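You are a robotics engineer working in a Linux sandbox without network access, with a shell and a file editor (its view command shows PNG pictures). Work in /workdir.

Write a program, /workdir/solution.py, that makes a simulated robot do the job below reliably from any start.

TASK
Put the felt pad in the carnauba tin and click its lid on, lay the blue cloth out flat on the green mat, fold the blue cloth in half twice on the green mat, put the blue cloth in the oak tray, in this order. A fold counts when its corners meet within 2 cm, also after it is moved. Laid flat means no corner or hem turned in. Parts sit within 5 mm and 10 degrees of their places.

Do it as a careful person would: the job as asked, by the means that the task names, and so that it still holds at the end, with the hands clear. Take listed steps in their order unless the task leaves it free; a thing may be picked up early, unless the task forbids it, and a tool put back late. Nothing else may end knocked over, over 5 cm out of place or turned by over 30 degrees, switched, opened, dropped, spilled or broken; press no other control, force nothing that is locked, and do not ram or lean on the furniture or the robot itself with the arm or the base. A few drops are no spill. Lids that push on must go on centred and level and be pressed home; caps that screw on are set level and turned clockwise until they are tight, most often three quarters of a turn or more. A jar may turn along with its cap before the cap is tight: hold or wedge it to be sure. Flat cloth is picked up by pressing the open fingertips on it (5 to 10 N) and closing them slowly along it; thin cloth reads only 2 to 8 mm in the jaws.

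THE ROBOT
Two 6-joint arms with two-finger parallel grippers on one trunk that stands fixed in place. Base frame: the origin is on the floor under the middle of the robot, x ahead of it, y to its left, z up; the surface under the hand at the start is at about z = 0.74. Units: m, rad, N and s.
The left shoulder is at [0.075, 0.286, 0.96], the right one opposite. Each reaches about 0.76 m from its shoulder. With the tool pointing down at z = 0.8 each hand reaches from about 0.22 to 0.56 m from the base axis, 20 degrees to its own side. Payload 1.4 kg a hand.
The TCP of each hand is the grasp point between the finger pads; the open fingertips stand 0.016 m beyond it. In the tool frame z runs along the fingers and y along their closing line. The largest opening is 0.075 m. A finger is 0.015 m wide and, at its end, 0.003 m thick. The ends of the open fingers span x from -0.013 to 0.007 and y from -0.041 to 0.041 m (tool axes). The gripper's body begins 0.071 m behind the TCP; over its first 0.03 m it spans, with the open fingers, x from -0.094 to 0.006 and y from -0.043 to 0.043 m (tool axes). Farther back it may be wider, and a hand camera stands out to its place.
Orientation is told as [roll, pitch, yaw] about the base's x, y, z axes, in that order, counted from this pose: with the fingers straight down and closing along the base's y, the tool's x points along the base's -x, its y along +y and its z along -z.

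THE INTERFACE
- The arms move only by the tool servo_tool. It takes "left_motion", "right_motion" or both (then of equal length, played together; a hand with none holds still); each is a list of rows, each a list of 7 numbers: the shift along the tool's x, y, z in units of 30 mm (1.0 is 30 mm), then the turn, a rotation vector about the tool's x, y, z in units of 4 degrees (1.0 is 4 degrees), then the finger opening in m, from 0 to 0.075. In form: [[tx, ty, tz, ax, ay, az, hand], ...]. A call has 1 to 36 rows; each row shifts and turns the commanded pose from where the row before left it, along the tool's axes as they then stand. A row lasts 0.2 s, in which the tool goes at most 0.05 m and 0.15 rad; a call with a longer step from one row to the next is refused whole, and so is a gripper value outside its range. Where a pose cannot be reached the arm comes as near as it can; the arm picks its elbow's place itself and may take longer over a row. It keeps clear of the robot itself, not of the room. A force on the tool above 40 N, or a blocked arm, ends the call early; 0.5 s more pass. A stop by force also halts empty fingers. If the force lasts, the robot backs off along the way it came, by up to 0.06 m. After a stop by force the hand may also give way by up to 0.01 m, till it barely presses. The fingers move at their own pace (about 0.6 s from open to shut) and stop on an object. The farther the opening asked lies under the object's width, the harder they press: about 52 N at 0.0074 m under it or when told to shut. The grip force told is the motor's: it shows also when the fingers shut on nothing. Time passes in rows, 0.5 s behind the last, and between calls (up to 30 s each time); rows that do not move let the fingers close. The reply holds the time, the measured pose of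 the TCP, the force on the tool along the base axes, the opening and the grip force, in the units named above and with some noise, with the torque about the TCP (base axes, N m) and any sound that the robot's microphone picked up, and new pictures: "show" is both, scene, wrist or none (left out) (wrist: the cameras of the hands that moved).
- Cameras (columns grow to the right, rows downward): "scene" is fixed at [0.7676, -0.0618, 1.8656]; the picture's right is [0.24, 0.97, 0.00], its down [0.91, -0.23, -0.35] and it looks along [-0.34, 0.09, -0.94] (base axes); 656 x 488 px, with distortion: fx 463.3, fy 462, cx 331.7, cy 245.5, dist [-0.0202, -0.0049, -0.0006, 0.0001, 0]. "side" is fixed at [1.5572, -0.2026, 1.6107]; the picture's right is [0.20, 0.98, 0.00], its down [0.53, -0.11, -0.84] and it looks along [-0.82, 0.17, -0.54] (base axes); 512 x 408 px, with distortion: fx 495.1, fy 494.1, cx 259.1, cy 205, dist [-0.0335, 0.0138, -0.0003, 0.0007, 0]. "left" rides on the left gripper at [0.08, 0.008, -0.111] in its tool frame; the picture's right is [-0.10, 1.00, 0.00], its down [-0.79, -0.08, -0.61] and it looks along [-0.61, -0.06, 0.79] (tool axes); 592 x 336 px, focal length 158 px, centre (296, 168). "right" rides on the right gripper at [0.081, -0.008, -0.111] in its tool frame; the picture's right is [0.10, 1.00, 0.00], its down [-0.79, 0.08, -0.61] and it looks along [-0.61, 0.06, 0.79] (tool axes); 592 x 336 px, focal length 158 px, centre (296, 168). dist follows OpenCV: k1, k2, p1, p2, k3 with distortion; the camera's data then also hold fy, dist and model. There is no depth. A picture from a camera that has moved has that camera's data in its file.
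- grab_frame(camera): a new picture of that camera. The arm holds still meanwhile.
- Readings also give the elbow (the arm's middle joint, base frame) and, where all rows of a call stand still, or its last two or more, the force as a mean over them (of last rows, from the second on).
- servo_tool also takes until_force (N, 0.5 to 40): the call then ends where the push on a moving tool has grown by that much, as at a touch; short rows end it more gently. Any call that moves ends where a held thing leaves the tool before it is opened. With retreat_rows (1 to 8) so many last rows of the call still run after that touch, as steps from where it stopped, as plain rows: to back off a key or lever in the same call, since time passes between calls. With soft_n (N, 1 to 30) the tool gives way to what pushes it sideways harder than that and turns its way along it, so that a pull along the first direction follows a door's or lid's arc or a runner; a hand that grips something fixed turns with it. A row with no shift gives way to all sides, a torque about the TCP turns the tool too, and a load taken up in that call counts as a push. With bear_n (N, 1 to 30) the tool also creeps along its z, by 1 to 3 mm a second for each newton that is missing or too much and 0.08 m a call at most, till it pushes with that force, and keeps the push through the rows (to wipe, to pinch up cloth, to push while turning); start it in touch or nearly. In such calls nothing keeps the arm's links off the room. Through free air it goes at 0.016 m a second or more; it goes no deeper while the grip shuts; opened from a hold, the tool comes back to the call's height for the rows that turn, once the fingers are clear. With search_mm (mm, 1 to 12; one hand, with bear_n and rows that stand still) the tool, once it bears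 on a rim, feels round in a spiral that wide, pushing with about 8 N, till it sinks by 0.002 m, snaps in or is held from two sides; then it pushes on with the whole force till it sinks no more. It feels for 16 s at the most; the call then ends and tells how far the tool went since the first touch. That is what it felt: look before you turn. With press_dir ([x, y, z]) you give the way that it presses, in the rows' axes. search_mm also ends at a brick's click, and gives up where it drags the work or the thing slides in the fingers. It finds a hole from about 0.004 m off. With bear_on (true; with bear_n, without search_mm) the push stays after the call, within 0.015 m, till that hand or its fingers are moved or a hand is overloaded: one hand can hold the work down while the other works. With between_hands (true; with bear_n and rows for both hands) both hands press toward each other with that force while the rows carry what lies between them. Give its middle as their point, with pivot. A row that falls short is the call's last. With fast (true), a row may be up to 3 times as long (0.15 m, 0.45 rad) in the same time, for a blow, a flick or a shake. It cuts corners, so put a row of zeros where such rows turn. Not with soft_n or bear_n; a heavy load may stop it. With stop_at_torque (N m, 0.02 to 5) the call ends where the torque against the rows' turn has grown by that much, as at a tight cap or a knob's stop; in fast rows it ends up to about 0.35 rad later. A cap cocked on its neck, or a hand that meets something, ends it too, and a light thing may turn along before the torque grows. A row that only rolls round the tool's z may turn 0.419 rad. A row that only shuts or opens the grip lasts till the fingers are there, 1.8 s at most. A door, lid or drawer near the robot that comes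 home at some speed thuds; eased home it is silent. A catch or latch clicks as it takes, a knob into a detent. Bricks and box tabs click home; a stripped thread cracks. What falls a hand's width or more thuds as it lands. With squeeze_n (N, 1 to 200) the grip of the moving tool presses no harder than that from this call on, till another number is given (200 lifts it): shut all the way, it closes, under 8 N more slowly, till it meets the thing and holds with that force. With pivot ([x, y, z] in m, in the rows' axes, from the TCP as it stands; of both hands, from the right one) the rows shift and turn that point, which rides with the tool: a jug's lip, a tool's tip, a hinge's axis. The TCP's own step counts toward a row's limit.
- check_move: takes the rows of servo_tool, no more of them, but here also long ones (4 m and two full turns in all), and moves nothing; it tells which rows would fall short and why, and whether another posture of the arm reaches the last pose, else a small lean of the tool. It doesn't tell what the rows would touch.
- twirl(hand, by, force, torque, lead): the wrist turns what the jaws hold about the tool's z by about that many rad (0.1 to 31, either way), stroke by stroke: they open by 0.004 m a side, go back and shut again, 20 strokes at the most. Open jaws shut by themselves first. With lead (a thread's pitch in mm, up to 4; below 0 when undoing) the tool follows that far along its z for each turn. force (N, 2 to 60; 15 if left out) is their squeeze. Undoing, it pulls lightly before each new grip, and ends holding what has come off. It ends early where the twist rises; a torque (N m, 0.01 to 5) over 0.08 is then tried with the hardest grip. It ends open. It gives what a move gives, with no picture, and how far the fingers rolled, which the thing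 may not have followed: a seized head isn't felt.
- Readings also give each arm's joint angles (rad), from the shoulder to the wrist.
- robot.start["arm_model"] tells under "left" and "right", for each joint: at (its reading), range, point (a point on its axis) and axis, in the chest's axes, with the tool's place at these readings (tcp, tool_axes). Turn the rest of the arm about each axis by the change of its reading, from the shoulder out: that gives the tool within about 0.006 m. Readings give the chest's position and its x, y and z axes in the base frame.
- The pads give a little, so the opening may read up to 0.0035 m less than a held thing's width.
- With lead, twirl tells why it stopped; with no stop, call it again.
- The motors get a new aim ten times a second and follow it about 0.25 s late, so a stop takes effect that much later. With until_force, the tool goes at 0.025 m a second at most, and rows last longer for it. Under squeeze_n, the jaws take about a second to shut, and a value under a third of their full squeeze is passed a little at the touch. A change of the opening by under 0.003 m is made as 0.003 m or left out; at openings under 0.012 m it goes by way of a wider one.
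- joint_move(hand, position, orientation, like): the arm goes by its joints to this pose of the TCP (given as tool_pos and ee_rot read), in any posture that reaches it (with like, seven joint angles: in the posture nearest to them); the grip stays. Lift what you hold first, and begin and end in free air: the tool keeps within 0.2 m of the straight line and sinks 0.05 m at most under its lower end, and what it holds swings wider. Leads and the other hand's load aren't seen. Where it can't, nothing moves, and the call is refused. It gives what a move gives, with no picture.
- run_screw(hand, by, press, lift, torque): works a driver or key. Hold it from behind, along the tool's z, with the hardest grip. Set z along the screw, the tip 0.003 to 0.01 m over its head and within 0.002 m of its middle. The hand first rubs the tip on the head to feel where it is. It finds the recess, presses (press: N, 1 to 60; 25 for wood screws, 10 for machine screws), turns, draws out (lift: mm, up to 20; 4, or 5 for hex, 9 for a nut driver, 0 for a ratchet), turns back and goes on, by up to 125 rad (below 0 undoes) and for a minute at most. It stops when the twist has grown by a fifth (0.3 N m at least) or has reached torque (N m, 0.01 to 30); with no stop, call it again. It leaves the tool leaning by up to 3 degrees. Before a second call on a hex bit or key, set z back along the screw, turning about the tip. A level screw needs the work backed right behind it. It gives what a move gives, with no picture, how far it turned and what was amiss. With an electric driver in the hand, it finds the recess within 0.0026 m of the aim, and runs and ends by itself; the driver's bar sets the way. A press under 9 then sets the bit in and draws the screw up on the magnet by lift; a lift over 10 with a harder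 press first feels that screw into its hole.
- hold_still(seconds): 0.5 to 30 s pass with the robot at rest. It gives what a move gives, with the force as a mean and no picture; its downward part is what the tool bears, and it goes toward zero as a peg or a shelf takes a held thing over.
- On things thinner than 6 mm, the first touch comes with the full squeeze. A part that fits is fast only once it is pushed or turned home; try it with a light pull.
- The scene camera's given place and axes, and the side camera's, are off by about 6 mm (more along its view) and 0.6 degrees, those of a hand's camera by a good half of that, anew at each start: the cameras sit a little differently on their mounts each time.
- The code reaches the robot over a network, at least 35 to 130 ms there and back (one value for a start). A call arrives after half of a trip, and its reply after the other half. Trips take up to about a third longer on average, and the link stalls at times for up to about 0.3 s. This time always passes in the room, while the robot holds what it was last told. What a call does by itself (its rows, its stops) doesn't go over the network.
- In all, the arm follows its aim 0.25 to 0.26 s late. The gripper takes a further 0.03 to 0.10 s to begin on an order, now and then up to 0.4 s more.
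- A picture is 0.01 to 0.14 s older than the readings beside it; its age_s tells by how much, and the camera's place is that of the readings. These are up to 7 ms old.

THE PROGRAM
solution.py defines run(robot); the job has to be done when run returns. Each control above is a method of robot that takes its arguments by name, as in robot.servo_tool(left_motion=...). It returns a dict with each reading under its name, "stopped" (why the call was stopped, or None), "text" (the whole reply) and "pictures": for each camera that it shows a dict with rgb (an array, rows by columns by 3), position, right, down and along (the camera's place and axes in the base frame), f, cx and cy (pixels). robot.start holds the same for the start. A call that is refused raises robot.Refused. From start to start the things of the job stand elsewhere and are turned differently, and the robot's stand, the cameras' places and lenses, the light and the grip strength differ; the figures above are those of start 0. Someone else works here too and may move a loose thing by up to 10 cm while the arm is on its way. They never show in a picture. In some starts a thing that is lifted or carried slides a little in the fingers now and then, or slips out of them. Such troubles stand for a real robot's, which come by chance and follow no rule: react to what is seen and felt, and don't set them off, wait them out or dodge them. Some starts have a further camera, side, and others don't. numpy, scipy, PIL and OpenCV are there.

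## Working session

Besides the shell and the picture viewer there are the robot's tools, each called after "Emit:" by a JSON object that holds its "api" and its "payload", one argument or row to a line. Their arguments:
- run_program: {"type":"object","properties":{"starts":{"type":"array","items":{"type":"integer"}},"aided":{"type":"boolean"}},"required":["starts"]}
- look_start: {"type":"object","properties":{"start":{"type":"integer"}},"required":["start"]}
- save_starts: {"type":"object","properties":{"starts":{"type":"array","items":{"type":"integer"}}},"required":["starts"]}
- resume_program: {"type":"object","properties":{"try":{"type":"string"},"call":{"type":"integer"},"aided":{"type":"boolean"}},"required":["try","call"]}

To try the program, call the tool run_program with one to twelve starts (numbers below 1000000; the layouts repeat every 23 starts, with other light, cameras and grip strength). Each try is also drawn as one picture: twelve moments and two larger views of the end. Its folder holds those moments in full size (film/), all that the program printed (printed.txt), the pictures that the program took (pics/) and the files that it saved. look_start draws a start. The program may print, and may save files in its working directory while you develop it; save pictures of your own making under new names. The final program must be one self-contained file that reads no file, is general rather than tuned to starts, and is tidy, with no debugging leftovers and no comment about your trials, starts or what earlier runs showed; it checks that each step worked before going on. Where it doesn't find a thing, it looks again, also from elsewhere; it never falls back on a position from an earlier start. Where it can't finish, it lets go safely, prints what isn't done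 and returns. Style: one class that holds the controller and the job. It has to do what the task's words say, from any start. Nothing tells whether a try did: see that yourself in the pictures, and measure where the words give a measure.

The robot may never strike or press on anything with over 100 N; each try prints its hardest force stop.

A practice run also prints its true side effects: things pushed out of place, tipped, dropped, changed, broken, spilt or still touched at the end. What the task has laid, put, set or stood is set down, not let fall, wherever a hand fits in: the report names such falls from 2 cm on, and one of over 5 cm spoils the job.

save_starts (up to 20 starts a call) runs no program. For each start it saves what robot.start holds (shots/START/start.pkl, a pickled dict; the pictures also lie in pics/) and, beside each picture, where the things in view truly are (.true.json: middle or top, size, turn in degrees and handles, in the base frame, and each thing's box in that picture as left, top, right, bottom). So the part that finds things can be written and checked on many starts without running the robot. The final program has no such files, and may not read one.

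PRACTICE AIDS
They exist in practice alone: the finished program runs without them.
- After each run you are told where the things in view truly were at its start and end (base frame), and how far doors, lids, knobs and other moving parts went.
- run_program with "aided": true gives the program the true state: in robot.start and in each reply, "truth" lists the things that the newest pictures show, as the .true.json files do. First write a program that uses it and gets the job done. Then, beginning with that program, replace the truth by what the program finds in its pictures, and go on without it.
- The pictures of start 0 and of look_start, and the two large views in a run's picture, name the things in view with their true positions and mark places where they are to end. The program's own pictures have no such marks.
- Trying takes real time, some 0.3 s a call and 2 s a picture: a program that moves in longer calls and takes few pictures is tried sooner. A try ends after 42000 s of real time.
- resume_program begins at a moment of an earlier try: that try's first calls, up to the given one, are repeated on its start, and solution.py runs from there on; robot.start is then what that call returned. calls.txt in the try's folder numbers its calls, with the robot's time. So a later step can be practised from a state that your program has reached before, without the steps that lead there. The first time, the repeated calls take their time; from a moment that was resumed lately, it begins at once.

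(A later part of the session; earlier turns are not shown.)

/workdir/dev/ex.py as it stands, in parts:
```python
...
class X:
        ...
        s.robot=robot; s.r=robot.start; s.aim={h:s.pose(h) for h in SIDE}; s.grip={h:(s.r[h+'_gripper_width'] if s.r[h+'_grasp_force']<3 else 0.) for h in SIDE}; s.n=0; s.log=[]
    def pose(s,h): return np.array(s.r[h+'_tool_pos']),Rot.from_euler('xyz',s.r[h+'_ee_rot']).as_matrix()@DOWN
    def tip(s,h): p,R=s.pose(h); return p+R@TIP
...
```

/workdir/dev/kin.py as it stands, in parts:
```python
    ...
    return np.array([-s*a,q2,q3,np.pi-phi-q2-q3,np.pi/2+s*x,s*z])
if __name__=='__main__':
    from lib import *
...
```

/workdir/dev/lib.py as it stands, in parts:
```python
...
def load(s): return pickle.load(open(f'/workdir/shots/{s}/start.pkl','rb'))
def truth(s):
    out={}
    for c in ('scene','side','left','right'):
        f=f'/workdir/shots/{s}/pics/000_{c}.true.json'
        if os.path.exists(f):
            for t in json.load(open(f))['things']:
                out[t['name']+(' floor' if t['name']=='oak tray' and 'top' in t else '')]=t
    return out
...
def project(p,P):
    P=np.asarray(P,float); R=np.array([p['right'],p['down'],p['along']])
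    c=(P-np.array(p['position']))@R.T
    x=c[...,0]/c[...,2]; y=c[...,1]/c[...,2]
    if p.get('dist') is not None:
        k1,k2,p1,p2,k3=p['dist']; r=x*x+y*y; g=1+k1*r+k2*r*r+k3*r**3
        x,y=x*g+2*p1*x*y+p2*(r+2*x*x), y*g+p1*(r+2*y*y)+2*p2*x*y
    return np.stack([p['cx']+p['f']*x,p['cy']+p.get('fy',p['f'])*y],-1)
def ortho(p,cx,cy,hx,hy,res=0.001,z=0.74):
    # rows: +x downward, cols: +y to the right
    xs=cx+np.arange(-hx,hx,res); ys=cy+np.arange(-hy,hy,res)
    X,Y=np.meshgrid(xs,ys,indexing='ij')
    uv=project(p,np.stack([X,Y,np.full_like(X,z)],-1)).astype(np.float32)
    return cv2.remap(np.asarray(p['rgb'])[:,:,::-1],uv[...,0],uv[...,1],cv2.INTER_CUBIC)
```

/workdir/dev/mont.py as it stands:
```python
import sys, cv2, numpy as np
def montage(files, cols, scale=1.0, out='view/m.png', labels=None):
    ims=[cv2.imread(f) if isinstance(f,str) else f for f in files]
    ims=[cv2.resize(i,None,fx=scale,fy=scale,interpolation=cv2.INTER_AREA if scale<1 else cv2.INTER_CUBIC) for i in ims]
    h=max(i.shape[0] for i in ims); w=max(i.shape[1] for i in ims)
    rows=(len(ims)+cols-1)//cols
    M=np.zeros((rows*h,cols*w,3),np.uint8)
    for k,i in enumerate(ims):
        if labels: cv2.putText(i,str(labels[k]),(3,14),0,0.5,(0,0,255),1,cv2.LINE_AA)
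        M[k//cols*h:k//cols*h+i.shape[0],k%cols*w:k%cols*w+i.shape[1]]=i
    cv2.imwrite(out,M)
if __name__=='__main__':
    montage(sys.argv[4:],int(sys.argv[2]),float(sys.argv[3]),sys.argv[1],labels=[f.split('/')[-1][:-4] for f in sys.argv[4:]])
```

```bash
cd /workdir; cat > dev/col.py <<'E'
from lib import *
np.set_printoptions(precision=2,suppress=True,linewidth=200)
def med(p,c,r,z):
    return np.median(ortho(p,c[0],c[1],r,r,r/6,z).reshape(-1,3),0)[::-1]
rows=[]
for s in range(40):
    d=load(s);t=truth(s);p=d['pictures']['scene']
    m=t['green mat']['top']; 
    mat=med(p,[m[0]+.1,m[1]+.08],.06,.74); tab=med(p,[m[0]+.28,m[1]],.03,.74); cl=med(p,t['blue cloth']['centre'],.04,.77); tr=med(p,t['oak tray floor']['top'],.06,.748)
    rows.append([mat,tab,cl,tr])
A=np.array(rows)
for k,n in enumerate(['mat','tab','cloth','tray']):
    a=np.log(A[:,k]); r=a-np.log(A[:,0])
    print(n,'G',np.percentile(A[:,k,1],[0,50,100]),'R/G',np.percentile(a[:,0]-a[:,1],[0,10,50,90,100]),'B/G',np.percentile(a[:,2]-a[:,1],[0,10,50,90,100]),'rel R/G',np.percentile(r[:,0]-r[:,1],[0,50,100]),'rel B/G',np.percentile(r[:,2]-r[:,1],[0,50,100]),'relG',np.percentile(r[:,1],[0,50,100]))
ims=[np.asarray(load(s)['pictures'][h]['rgb'])[:,:,::-1].copy() for s in range(4,19) for h in ('left','right')]
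montage(ims,6,0.42,'view/m.png')
E
python3 dev/col.py
```

```text
mat G [124.   151.25 193.  ] R/G [-0.44 -0.2  -0.16 -0.12 -0.07] B/G [-0.33 -0.29 -0.22 -0.19 -0.09] rel R/G [0. 0. 0.] rel B/G [0. 0. 0.] relG [0. 0. 0.]
tab G [195. 236. 255.] R/G [-0.14 -0.    0.03  0.07  0.1 ] B/G [-0.14 -0.11 -0.06 -0.01  0.  ] rel R/G [0.12 0.19 0.3 ] rel B/G [0.09 0.17 0.27] relG [0.28 0.44 0.51]
cloth G [111.   140.75 191.  ] R/G [-0.62 -0.35 -0.27 -0.2  -0.18] B/G [0.15 0.19 0.26 0.31 0.33] rel R/G [-0.19 -0.12 -0.05] rel B/G [0.42 0.48 0.54] relG [-0.25 -0.08  0.04]
tray G [154.  181.5 233. ] R/G [-0.07  0.17  0.23  0.28  0.31] B/G [-0.43 -0.4  -0.32 -0.28 -0.18] rel R/G [0.25 0.39 0.44] rel B/G [-0.13 -0.1  -0.01] relG [0.05 0.18 0.25]
```

View /workdir/view/m.png

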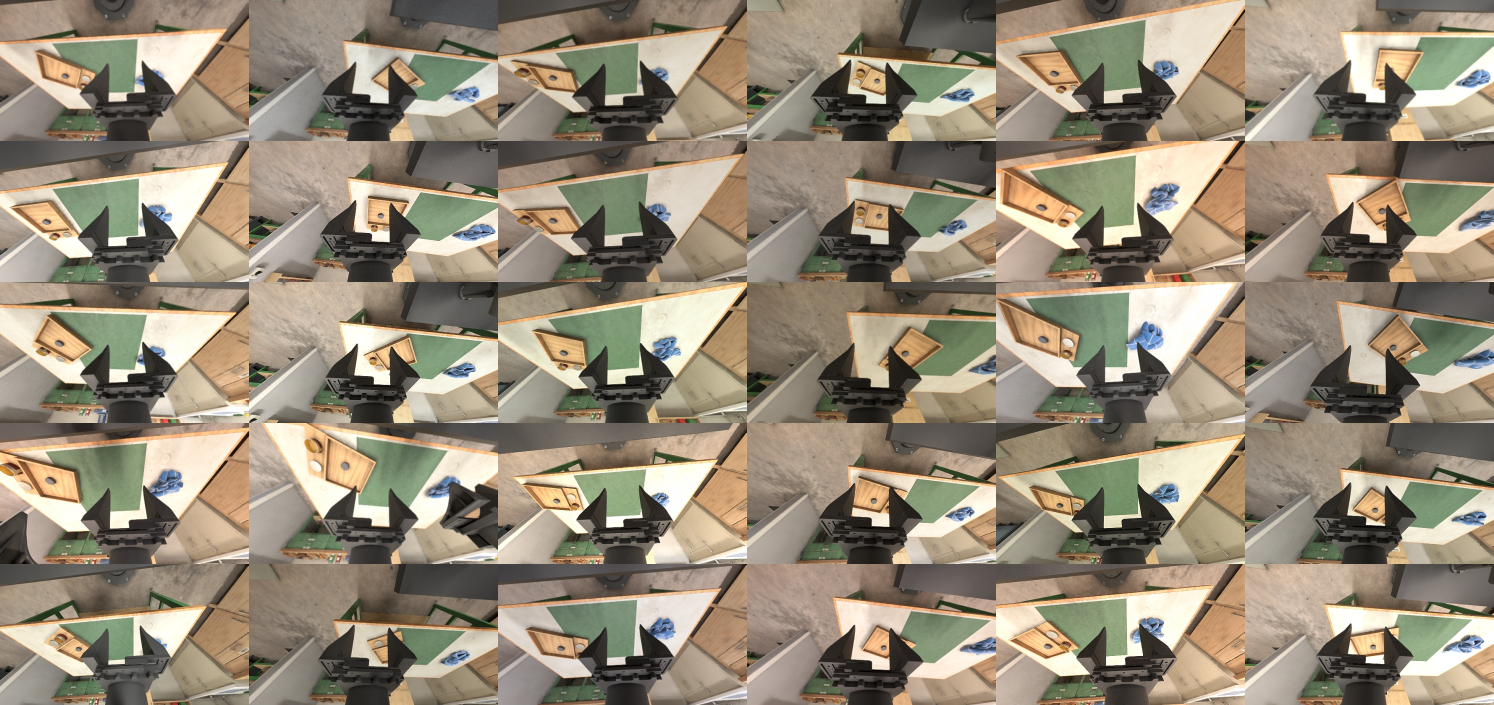

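```bash
cd /workdir; cat > dev/cal.py <<'E'
from lib import *
from kin import *
from scipy import ndimage as ndi
from scipy.optimize import least_squares
np.set_printoptions(precision=2,suppress=True,linewidth=200)
def chroma(p):
    a=np.log(cv2.GaussianBlur(np.asarray(p['rgb']).astype(np.float32),(0,0),0.8)+4)
    return a[...,0]-a[...,1],a[...,2]-a[...,1],a[...,1]
def mat_points(p,n=200):
    r,b,g=chroma(p)
    m=(r<-0.07)&(b<-0.07)&(r+b<-0.26)&(g>3.9)
    m=ndi.binary_opening(m,iterations=2)
    H,W=m.shape; v,u=np.mgrid[:H,:W]
    d=np.stack([(u-p['cx'])/p['f'],(v-p['cy'])/p['f'],np.ones_like(u)],-1)@np.array([p['right'],p['down'],p['along']])
    P=p['position']+d*((0.74-p['position'][2])/np.minimum(d[...,2:],-1e-3))
    m&=(P[...,0]<0.95)&(P[...,0]>.1)&(abs(P[...,1])<.6)
    cs,_=cv2.findContours(m.astype(np.uint8),cv2.RETR_EXTERNAL,cv2.CHAIN_APPROX_NONE)
    out=[]
    grey=np.asarray(p['rgb']).astype(np.float32).mean(2)
    for c in cs:
        c=c[:,0].astype(float)
        if len(c)<60: continue
        t=np.roll(c,-4,0)-np.roll(c,4,0); nrm=np.stack([-t[:,1],t[:,0]],1); nrm/=np.linalg.norm(nrm,axis=1)[:,None]+1e-9
        s=np.arange(-4,4.01,.25); q=c[:,None]+s[None,:,None]*nrm[:,None]
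        S=lambda im: ndi.map_coordinates(im,[q[...,1],q[...,0]],order=1,cval=np.nan)
        G,Rr,B=S(grey),S(r),S(b)
        lo,hi=G[:,:5].mean(1),G[:,-6:].mean(1)
        ok=(hi>1.25*lo)&(B[:,-3]>B[:,2]+0.04)&(Rr[:,-3]>Rr[:,2]+.05)&(Rr[:,-3]<Rr[:,2]+.36)&np.isfinite(G).all(1)
        fr=np.clip((G-lo[:,None])/(hi-lo+1e-6)[:,None]*2-.5,0,1)
        e=4.125-fr.sum(1)*.25
        out.append((c+e[:,None]*nrm)[ok])
    out=np.concatenate(out); return out[::max(1,len(out)//n)],(np.median(r[m]),np.median(b[m]))
def edge_res(pos,R,f,rays,m):
    C=np.array([[m[0]+a,m[1]+b,.74] for a,b in((-.22,-.22),(-.22,.22),(.22,.22),(.22,-.22))])
    c=(C-pos)@R.T; n=np.cross(c,np.roll(c,-1,0)); n/=np.linalg.norm(n[:,:2],axis=1)[:,None]
    d=rays@n.T*f; k=np.abs(d).argmin(1); return d[np.arange(len(d)),k],k
if __name__=='__main__':
  D={}
  for s in (0,1,5,7,8,14):
    L=pickle.load(open(f'runs/005_start{s}/log.pkl','rb')); m=truth(s)['green mat']['top']
    for name,pics,r in L[1:]:
        (h,p),=pics.items(); pts,col=mat_points(p)
        rays=np.c_[(pts-[p['cx'],p['cy']])/p['f'],np.ones(len(pts))]; R0=np.array([p['right'],p['down'],p['along']]); p0=np.array(p['position'])
        x=np.zeros(6)
        for sc in(8,2,.5):
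            f=lambda x: np.r_[edge_res(p0+x[:3],R0@Rot.from_rotvec(x[3:]).as_matrix().T,p['f'],rays,m)[0],x[:3]/.03*.3,x[3:]/.1*.3]
            o=least_squares(f,x,loss='cauchy',f_scale=sc); x=o.x
        e,k=edge_res(p0+x[:3],R0@Rot.from_rotvec(x[3:]).as_matrix().T,p['f'],rays,m)
        tcp=np.array(r[h+'_tool_pos']); dt=p0+x[:3]+Rot.from_rotvec(x[3:]).apply(tcp-p0)-tcp
        q=np.delete(r[h+'_joint angles'],2)
        D.setdefault((s,h),[]).append(dict(q=q,rays=rays[abs(e)<1],x=x,p={k:v for k,v in p.items() if k!='rgb'},r=r,m=m))
        if s==0: print(h[0],q,'dtcp',dt*1000,'rot',np.degrees(x[3:]),'res %.2f'%np.median(abs(e)),np.bincount(k[abs(e)<1],minlength=4),np.array(col))
  pickle.dump(D,open('dev/cal.pkl','wb'))
E
python3 dev/cal.py
```

```text
l [-0.1   0.57  1.49  0.98  1.56  0.99] dtcp [ 1.71  3.31 -0.81] rot [-1.21 -0.17 -0.85] res 0.05 [  0 164 157   0] [-0.13 -0.32]
l [0.35 0.55 1.61 0.34 1.51 1.1 ] dtcp [-1.28  4.94 -0.87] rot [ 0.19  0.   -1.51] res 0.08 [  0 141 137  29] [-0.11 -0.3 ]
l [ 0.36  0.45  1.8   0.23  1.62 -0.76] dtcp [ 0.57  0.77 -1.06] rot [-0.19 -0.03 -1.51] res 0.07 [29 34 73 70] [-0.13 -0.31]
l [0.55 0.73 1.1  0.95 1.56 0.62] dtcp [ 2.27  3.32 -0.94] rot [-0.09  0.33 -1.1 ] res 0.07 [ 0 72 65 75] [-0.12 -0.3 ]
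l [ 0.13  0.35  1.77  0.48  1.61 -0.53] dtcp [ 0.48 -0.82  0.44] rot [-0.42 -0.19 -1.49] res 0.07 [  0  84  24 100] [-0.13 -0.3 ]
l [ 0.44  0.28  1.82  0.51  1.61 -0.78] dtcp [-0.36 -0.07 -0.29] rot [-0.4  -0.03 -1.26] res 0.08 [74 34 73 48] [-0.13 -0.31]
l [-0.02 -0.04  2.05  0.9   1.55  0.79] dtcp [-1.43  0.31  2.88] rot [-0.8  -0.14 -1.28] res 0.06 [ 0 79 96 26] [-0.13 -0.31]
l [0.71 0.42 1.64 0.53 1.55 0.5 ] dtcp [ 2.68  3.61 -1.63] rot [ 0.13  0.13 -1.17] res 0.07 [ 0 56 83 77] [-0.13 -0.31]
l [0.55 0.18 2.03 0.28 1.52 0.67] dtcp [-1.36  1.15 -0.25] rot [ 0.39 -0.12 -1.51] res 0.07 [ 0 85 57 66] [-0.13 -0.31]
l [ 0.51  0.13  1.87  0.81  1.58 -0.16] dtcp [-0.74 -1.42  0.01] rot [-0.54  0.05 -1.38] res 0.09 [70 63 49 54] [-0.12 -0.3 ]
l [ 0.19 -0.38  2.4   0.54  1.49  0.67] dtcp [28.67  4.26 -4.15] rot [-1.05  1.08 -3.13] res 0.23 [  4  63 118  99] [-0.13 -0.31]
l [ 0.55  0.57  1.38  0.64  1.6  -0.65] dtcp [ 0.34  1.42 -0.9 ] rot [-0.21  0.02 -1.23] res 0.07 [48  0 77 89] [-0.13 -0.31]
l [ 0.19  0.18  2.04  0.82  1.58 -0.27] dtcp [ 1.07 -1.29  0.63] rot [-1.   -0.16 -1.19] res 0.07 [71 68 35 42] [-0.13 -0.3 ]
l [ 0.68  0.55  1.42  0.72  1.59 -0.26] dtcp [ 0.21  1.83 -1.02] rot [-0.2   0.12 -1.16] res 0.07 [61  0 95 97] [-0.13 -0.31]
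l [0.34 0.49 1.45 0.67 1.56 0.28] dtcp [-0.69  0.4   0.51] rot [ 0.01  0.05 -1.47] res 0.08 [ 0 58 83 73] [-0.13 -0.31]
l [0.27 0.52 1.55 1.02 1.57 1.11] dtcp [-1.44  2.46 -0.21] rot [-1.02 -0.02 -1.21] res 0.07 [ 22  83 100  26] [-0.13 -0.31]
r [ 0.85  0.56  1.5   0.64  1.6  -0.58] dtcp [ 3.09 -0.88 -7.96] rot [-3.34 -0.78  3.33] res 0.05 [92 53 72  0] [-0.12 -0.27]
r [ 0.73  0.4   1.67  0.85  1.59 -0.36] dtcp [ 1.45  1.12 -5.27] rot [-2.57 -0.08  3.91] res 0.09 [95 43 58 47] [-0.13 -0.27]
r [0.14 0.62 1.23 1.07 1.57 0.29] dtcp [ 5.7   3.07 -3.46] rot [-1.88  1.32  3.82] res 0.04 [ 0 59 74 78] [-0.11 -0.26]
r [ 0.52  0.12  1.91  0.6   1.61 -0.59] dtcp [ 1.51  1.87 -6.45] rot [-3.08  0.06  3.13] res 0.07 [98 40 58 71] [-0.12 -0.26]
r [0.51 0.2  2.   0.67 1.55 0.79] dtcp [ 5.99 -1.15 -4.44] rot [-2.97  0.39  3.78] res 0.06 [34 92 43 85] [-0.11 -0.27]
r [0.51 0.79 1.11 0.67 1.55 0.62] dtcp [ 7.37 -2.39 -5.75] rot [-3.7   0.09  2.89] res 0.06 [  0  60 102  76] [-0.13 -0.28]
r [ 0.14  0.3   1.73  0.82  1.58 -0.41] dtcp [ 0.96  5.72 -5.31] rot [-1.49  0.85  3.53] res 0.07 [ 92  71  29 103] [-0.1  -0.26]
r [0.48 0.1  2.03 0.33 1.51 0.66] dtcp [ 6.69 -1.64 -5.69] rot [-3.9  -0.23  2.57] res 0.06 [  0 117 121 148] [-0.13 -0.28]
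r [ 0.16  0.15  2.07  0.57  1.6  -0.75] dtcp [-0.06  7.05 -5.45] rot [-1.75  0.9   3.66] res 0.10 [70 33 30 87] [-0.1  -0.26]
r [0.47 0.92 0.79 1.4  1.57 0.84] dtcp [ 8.74 -2.98 -4.96] rot [-2.09  1.05  3.8 ] res 0.07 [ 0 89 67 87] [-0.12 -0.27]
r [ 0.53  0.46  1.54  0.57  1.59 -0.23] dtcp [ 1.98  3.45 -6.27] rot [-3.58 -0.11  2.94] res 0.08 [ 20 108  71  22] [-0.11 -0.27]
r [ 0.22 -0.05  2.17  0.73  1.59 -0.57] dtcp [ 0.77  6.03 -5.04] rot [-1.75  0.77  3.73] res 0.08 [ 91  43  62 143] [-0.11 -0.26]
r [ 0.12  0.41  1.74  1.03  1.57 -0.03] dtcp [ 4.68  4.79 -2.7 ] rot [-0.68  0.87  3.99] res 0.08 [68 58 23 63] [-0.1  -0.26]
r [ 0.66 -0.04  2.37  0.17  1.67 -1.  ] dtcp [ 1.53  0.46 -8.5 ] rot [-3.63 -0.34  2.84] res 0.08 [ 75  39  72 109] [-0.12 -0.27]
r [ 0.72  0.59  1.48  1.02  1.57 -0.23] dtcp [ 2.6   1.32 -4.61] rot [-2.1   0.14  4.05] res 0.07 [101  23  48  67] [-0.13 -0.27]
r [ 0.73  0.45  1.73  0.57  1.6  -0.53] dtcp [ 2.44  0.21 -6.6 ] rot [-3.07 -0.32  3.43] res 0.06 [101  40  81   0] [-0.13 -0.27]
```

```bash
cd /workdir; cat > dev/cal2.py <<'E'
from cal import *
D=pickle.load(open('dev/cal.pkl','rb'))
def torque(q):
    f=q[1]+q[2]-BEND; phi=np.pi-q[1]-q[2]-q[3]
    t4=1.3*np.sin(phi); t3=t4+5*np.sin(f); t2=t3+8*np.sin(q[1])
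    return np.array([0,t2,t3,-t4*-1,0,0])
def model(h,d,x):
    p=d['p']; tcp=np.array(d['r'][h+'_tool_pos']); R=Rot.from_euler('xyz',d['r'][h+'_ee_rot']).as_matrix()@DOWN
    q=d['q']; t=torque(q); dq=x[:6]+t*np.r_[0,x[12:15],0,0]+np.tanh(t/.1)*np.r_[0,0,0,x[15],0,0]
    a,A=fk(h,q); b,B=fk(h,q+dq); b=b+x[16:19]; W=Rot.from_rotvec(np.r_[x[19:21],0]).as_matrix(); o=np.array([.06,.3*SIDE[h],.9]); b=o+W@(b-o); B=W@B
    G=B@A.T; tcp2=tcp+b-a
    R0=np.array([p['right'],p['down'],p['along']])
    return tcp2+G@(p['position']-tcp)+B@x[6:9], Rot.from_rotvec(x[9:12]).as_matrix()@R0@G.T
for name,sig in (('off+mount',[.03]*6+[.003]*3+[.006]*3+[1e-7]*9),('+sag',[.03]*6+[.003]*3+[.006]*3+[.003,.003,.01,.005]+[1e-7]*5),('+base',[.03]*6+[.003]*3+[.006]*3+[.003,.003,.01,.005]+[.003]*3+[.005]*2)):
  print(name)
  for (s,h),ds in D.items():
    ds=[d for d in ds if abs(d['x'][:3]).max()<.022]
    def f(x):
        return np.concatenate([edge_res(*model(h,d,x),157.7,d['rays'][::6],d['m'])[0] for d in ds]+[x/sig])
    o=least_squares(f,np.zeros(21),x_scale=sig,loss='soft_l1'); x=o.x
    err=[]
    for d in ds:
        pos,R=model(h,d,x); p=d['p']; R0=np.array([p['right'],p['down'],p['along']]); v=R0@(np.array(d['r'][h+'_tool_pos'])-p['position'])
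        err.append(pos+R.T@v-(p['position']+d['x'][:3]+Rot.from_rotvec(d['x'][3:]).apply(R0.T@v)))
    print(s,h[0],'px %.2f'%np.sqrt(np.mean(o.fun[:-21]**2)),'mm',np.median(np.abs(err),0)*1500,'dq',np.degrees(x[:6]),'m',x[6:9]*1e3,np.degrees(x[9:12]),x[12:16]*1e3 if name!='off+mount' else '',x[16:]*1e3 if name=='+base' else '')
E
python3 dev/cal2.py
```

```text
off+mount
0 l px 0.69 mm [2.2  0.75 1.08] dq [-0.84  0.75 -0.08 -0.42 -1.74 -1.58] m [-2.17 -1.21 -4.58] [-0.04 -0.2  -0.33]  
0 r px 1.60 mm [0.99 3.9  1.59] dq [-1.04  1.71 -1.59  1.69 -0.16 -4.31] m [-3.14  7.34  1.92] [0.42 0.21 0.73]  
1 l px 1.98 mm [2.66 3.17 2.92] dq [-1.02  1.91 -1.39  2.51 -0.84 -2.94] m [-1.35 -0.11 -6.33] [-0.21 -0.09 -0.02]  
1 r px 1.46 mm [2.35 2.59 1.87] dq [-0.67  1.51 -1.47  1.05 -0.78  0.97] m [ 4.53 -0.09 -2.9 ] [ 0.59 -0.36 -0.12]  
5 l px 0.68 mm [2.64 1.3  2.11] dq [-0.08  0.7  -0.71  0.48  0.63 -0.96] m [-2.93  1.8   0.51] [0.06 0.5  0.25]  
5 r px 2.02 mm [6.32 4.78 4.55] dq [ 0.12 -1.4   2.06 -3.6   0.63  1.74] m [-1.37  5.   -0.96] [ 1.23 -0.83 -0.2 ]  
7 l px 1.44 mm [4.57 3.   4.02] dq [-1.1   1.99 -1.16  2.52 -1.23 -1.16] m [ 0.02  2.32 -5.19] [-0.16  0.12  0.05]  
7 r px 2.37 mm [9.48 5.15 2.91] dq [ 0.75  0.38  2.89 -7.93  0.96 -0.63] m [  1.56  -1.43 -18.18] [ 1.26 -0.78 -0.18]  
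8 l px 1.12 mm [1.62 0.86 2.38] dq [-0.27  1.69 -1.51  1.48  0.61 -1.24] m [-3.05  1.79 -2.5 ] [-0.57 -0.25 -0.34]  
8 r px 1.55 mm [1.61 3.31 1.81] dq [-1.19  1.95 -2.21  2.26 -1.12 -3.26] m [0.18 1.15 0.63] [0.85 0.36 0.38]  
14 l px 1.03 mm [4.01 1.9  2.43] dq [-0.42  1.47 -0.33  0.15 -0.46  0.86] m [ 3.97  0.63 -9.74] [ 0.08 -0.18 -0.14]  
14 r px 2.01 mm [2.25 4.09 4.6 ] dq [-1.    4.5  -4.24  3.04 -1.14 -3.16] m [ 1.94  0.68 -8.5 ] [0.27 0.67 0.31]  
+sag
0 l px 0.64 mm [1.79 0.7  1.26] dq [-0.84 -0.89 -0.22 -0.24 -1.74 -1.58] m [-2.51 -1.35  1.13] [-0.01 -0.24 -0.34] [ 0.95  2.54  6.95 -0.73] 
0 r px 1.26 mm [4.73 4.26 4.75] dq [-0.77  6.02 -3.71  3.44  0.06 -3.72] m [ 2.46  7.36 -3.53] [1.   0.22 1.22] [-3.13 -5.09  0.88  2.2 ] 
1 l px 1.87 mm [2.76 1.88 3.03] dq [-1.06  3.86 -4.71  4.23 -0.8  -3.33] m [ 2.82  1.04 -1.41] [0.42 0.04 0.12] [-1.9   2.34 12.92  2.51] 
1 r px 1.25 mm [2.59 2.36 1.28] dq [-0.74  1.6  -1.26  1.28 -1.05  0.81] m [ 4.22  0.58 -0.07] [ 0.57 -0.03  0.07] [-1.02 -1.04  3.75  5.5 ] 
5 l px 0.66 mm [3.01 1.   1.9 ] dq [-0.08  0.26 -0.75  0.72  0.63 -0.98] m [-2.64  1.73  3.94] [0.13 0.5  0.24] [ 0.16 -0.3   7.18  1.25] 
5 r px 1.36 mm [4.63 3.15 1.14] dq [ 0.02 -7.94  6.41 -5.59  0.49  1.59] m [-8.22  5.56  6.29] [ 0.58 -0.9  -0.28] [ 6.43 -1.32 10.01 -0.7 ] 
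7 l px 1.24 mm [5.   2.74 2.55] dq [-1.11  2.78 -2.59  4.12 -1.27 -1.25] m [ 1.67  1.33 -1.73] [ 0.1   0.04 -0.01] [ -1.41   2.21  21.91 -25.86] 
7 r px 1.48 mm [5.01 7.05 5.42] dq [  0.57  -6.62  10.65 -10.03   0.34  -0.53] m [-6.52 -3.18 -8.55] [ 0.44 -0.75 -0.21] [  5.65 -10.12   6.35   8.66] 
8 l px 0.97 mm [2.22 1.8  1.97] dq [-0.4   2.99 -2.37  2.63  0.53 -1.6 ] m [0.68 1.57 0.32] [-0.05 -0.26 -0.28] [-1.24 -2.67 16.07 -3.27] 
8 r px 1.32 mm [4.14 4.87 3.82] dq [-0.88  4.5  -3.55  3.41 -0.85 -2.97] m [ 3.49  1.12 -0.6 ] [1.19 0.38 0.56] [-2.2  -3.25  4.85  2.99] 
14 l px 0.96 mm [3.9  2.   2.68] dq [-0.43  1.89 -0.98  0.57 -0.47  0.82] m [ 4.96  0.57 -7.65] [ 0.26 -0.22 -0.15] [-0.78  0.86  8.4  -3.  ] 
14 r px 1.54 mm [4.55 4.25 5.01] dq [-0.81  9.81 -6.05  4.22 -0.83 -2.92] m [  4.97  -0.31 -15.24] [0.62 0.47 0.26] [ -5.63  -3.18 -13.09   4.03] 
+base
0 l px 0.39 mm [0.98 1.48 0.7 ] dq [-0.75  0.39 -0.16  0.06 -1.85 -1.48] m [-2.61 -0.71  2.27] [ 0.09 -0.22 -0.24] [ 0.5  -0.49  7.15  5.3 ] [ -2.24   0.66  -2.52   1.1  -17.4 ]
0 r px 0.43 mm [0.89 1.02 0.78] dq [-0.31  0.04  0.88  1.44 -0.07 -3.69] m [-5.1   7.    4.39] [0.39 0.24 0.83] [ 1.   -0.13  7.06  2.1 ] [  9.97   2.93  -2.3    1.57 -21.61]
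1 l px 0.36 mm [1.81 0.83 0.64] dq [-0.25  1.46 -0.17  3.65 -0.96 -2.62] m [ 1.43  0.97 -0.49] [0.67 0.18 0.05] [ 0.62 -0.53  5.25  0.86] [ 14.41  -0.26  -3.55  -4.8  -28.5 ]
1 r px 0.38 mm [1.18 1.31 0.59] dq [-0.53 -0.52  1.23  0.92 -1.03  0.8 ] m [-0.17  0.84  1.46] [ 0.36 -0.1  -0.06] [ 1.19 -1.96  6.5   4.19] [  6.65  -0.69  -2.22  -1.72 -15.98]
5 l px 0.35 mm [1.54 0.87 0.92] dq [ 0.12  0.7   0.23  0.46  0.45 -0.85] m [-2.45  2.34  5.19] [0.37 0.48 0.3 ] [ 0.55 -1.79  8.8   1.69] [  1.3    0.03  -0.7   -1.08 -19.7 ]
5 r px 0.42 mm [1.09 1.38 0.7 ] dq [ 0.26 -0.34  0.53 -3.74  0.7   1.79] m [-2.8   4.03  3.92] [ 0.82 -0.86 -0.34] [ 1.54 -2.21  8.42  0.36] [-16.05  -1.66  -0.88   2.32 -14.72]
7 l px 0.30 mm [0.6  0.71 0.51] dq [-0.52  0.61  0.02  3.46 -1.76 -0.93] m [2.11 0.96 3.51] [0.41 0.12 0.07] [ 0.39  0.49  9.74 -1.08] [ 13.77   2.57  -1.2   -0.64 -16.11]
7 r px 0.49 mm [0.84 1.14 0.62] dq [ 0.13  0.08  0.65 -6.12 -0.01 -0.72] m [-3.65  1.17  1.85] [ 0.59 -0.1   0.04] [ 1.32 -0.17  8.57  1.39] [-22.04  -0.81   4.87  -3.41 -19.28]
8 l px 0.34 mm [0.75 1.1  0.61] dq [-0.01  0.4  -0.17  1.72  0.45 -1.26] m [-3.    3.56  3.94] [-0.15 -0.07 -0.03] [ 0.47 -0.07  7.7   4.24] [  6.06  -1.82  -1.89   3.   -16.78]
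8 r px 0.38 mm [1.23 0.56 0.85] dq [-0.37  0.19  1.28  0.97 -0.95 -2.73] m [-3.8   0.4   3.46] [0.52 0.23 0.34] [ 1.04 -0.31  8.28  2.47] [  9.92   1.08  -0.67   3.45 -25.32]
14 l px 0.31 mm [1.22 0.78 0.82] dq [-0.16  1.25 -0.09  1.   -0.62  0.99] m [ 4.42  1.67 -0.76] [0.47 0.01 0.1 ] [-0.01  0.55  5.37  1.55] [  4.92   1.68   0.     2.37 -18.58]
14 r px 0.43 mm [0.93 0.59 0.65] dq [-0.37 -0.13  1.18  3.2  -0.79 -2.47] m [-3.07 -1.45  2.19] [0.27 0.26 0.22] [ 1.39 -3.13  7.65  3.19] [ 15.17   3.38  -4.87   0.34 -18.21]
```

```bash
cd /workdir; cat > dev/tips.py <<'E'
from cal import *
out={'left':[],'right':[]};ims=[]
for s in (0,1,5,7,8,14):
    L=pickle.load(open(f'runs/005_start{s}/log.pkl','rb'))
    for h in SIDE:
        ps=[(pics[h],r) for n,pics,r in L[1:] if h in pics][:6]
        g=np.median([np.asarray(p['rgb']).mean(2) for p,r in ps],0)
        ims.append(cv2.cvtColor(np.clip(g[125:260,140:450]*1.5,0,255).astype(np.uint8),cv2.COLOR_GRAY2BGR))
montage(ims[:4],2,2.5,'view/m.png')
for s in range(40):
    d=load(s)
    for h in SIDE:
        p=d['pictures'][h]; g=np.asarray(p['rgb']).astype(float).max(2)
        R=Rot.from_euler('xyz',d[h+'_ee_rot']).as_matrix()@DOWN; tcp=np.array(d[h+'_tool_pos']); res=[]
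        for sy in(-1,1):
            u,v=project(p,tcp+R@[0.007,sy*.039,.016]).astype(int)
            w=cv2.resize(g[v-16:v+25,u-20:u+21],None,fx=4,fy=4,interpolation=cv2.INTER_CUBIC)
            lo,hi=np.percentile(w[-20:],10),np.median(w[:50])
            lab,n=ndi.label(w<(lo+hi)/2); k=np.bincount(lab[-1][lab[-1]>0]).argmax(); vv,uu=np.nonzero(lab==k)
            top=vv<vv.min()+6; px=np.array([(uu[top].mean()+.5)/4-.5+u-20,(vv.min())/4-.5+v-16])
            ray=np.r_[(px-[296,168])/157.7,1]@np.array([p['right'],p['down'],p['along']])@R; o=R.T@(p['position']-tcp)
            res.append(o+ray*(0.016-o[2])/ray[2])
        a,b=res
        if abs(a[0]-b[0])<.003: out[h].append([(a[0]+b[0])/2,(a[1]+b[1])/2,b[1]-a[1],b[0]-a[0]])
for h in SIDE: a=np.array(out[h])*1000; print(h,len(a),a.mean(0),np.median(a,0),a.std(0))
E
python3 dev/tips.py
```

```text
left 37 [ 5.66 -0.71 79.16 -0.14] [ 6.14 -0.87 78.82 -0.22] [2.31 2.32 3.42 0.64]
right 27 [ 5.67 -1.15 79.09 -0.05] [ 5.63 -0.39 80.07  0.  ] [2.72 3.29 5.71 0.9 ]
```

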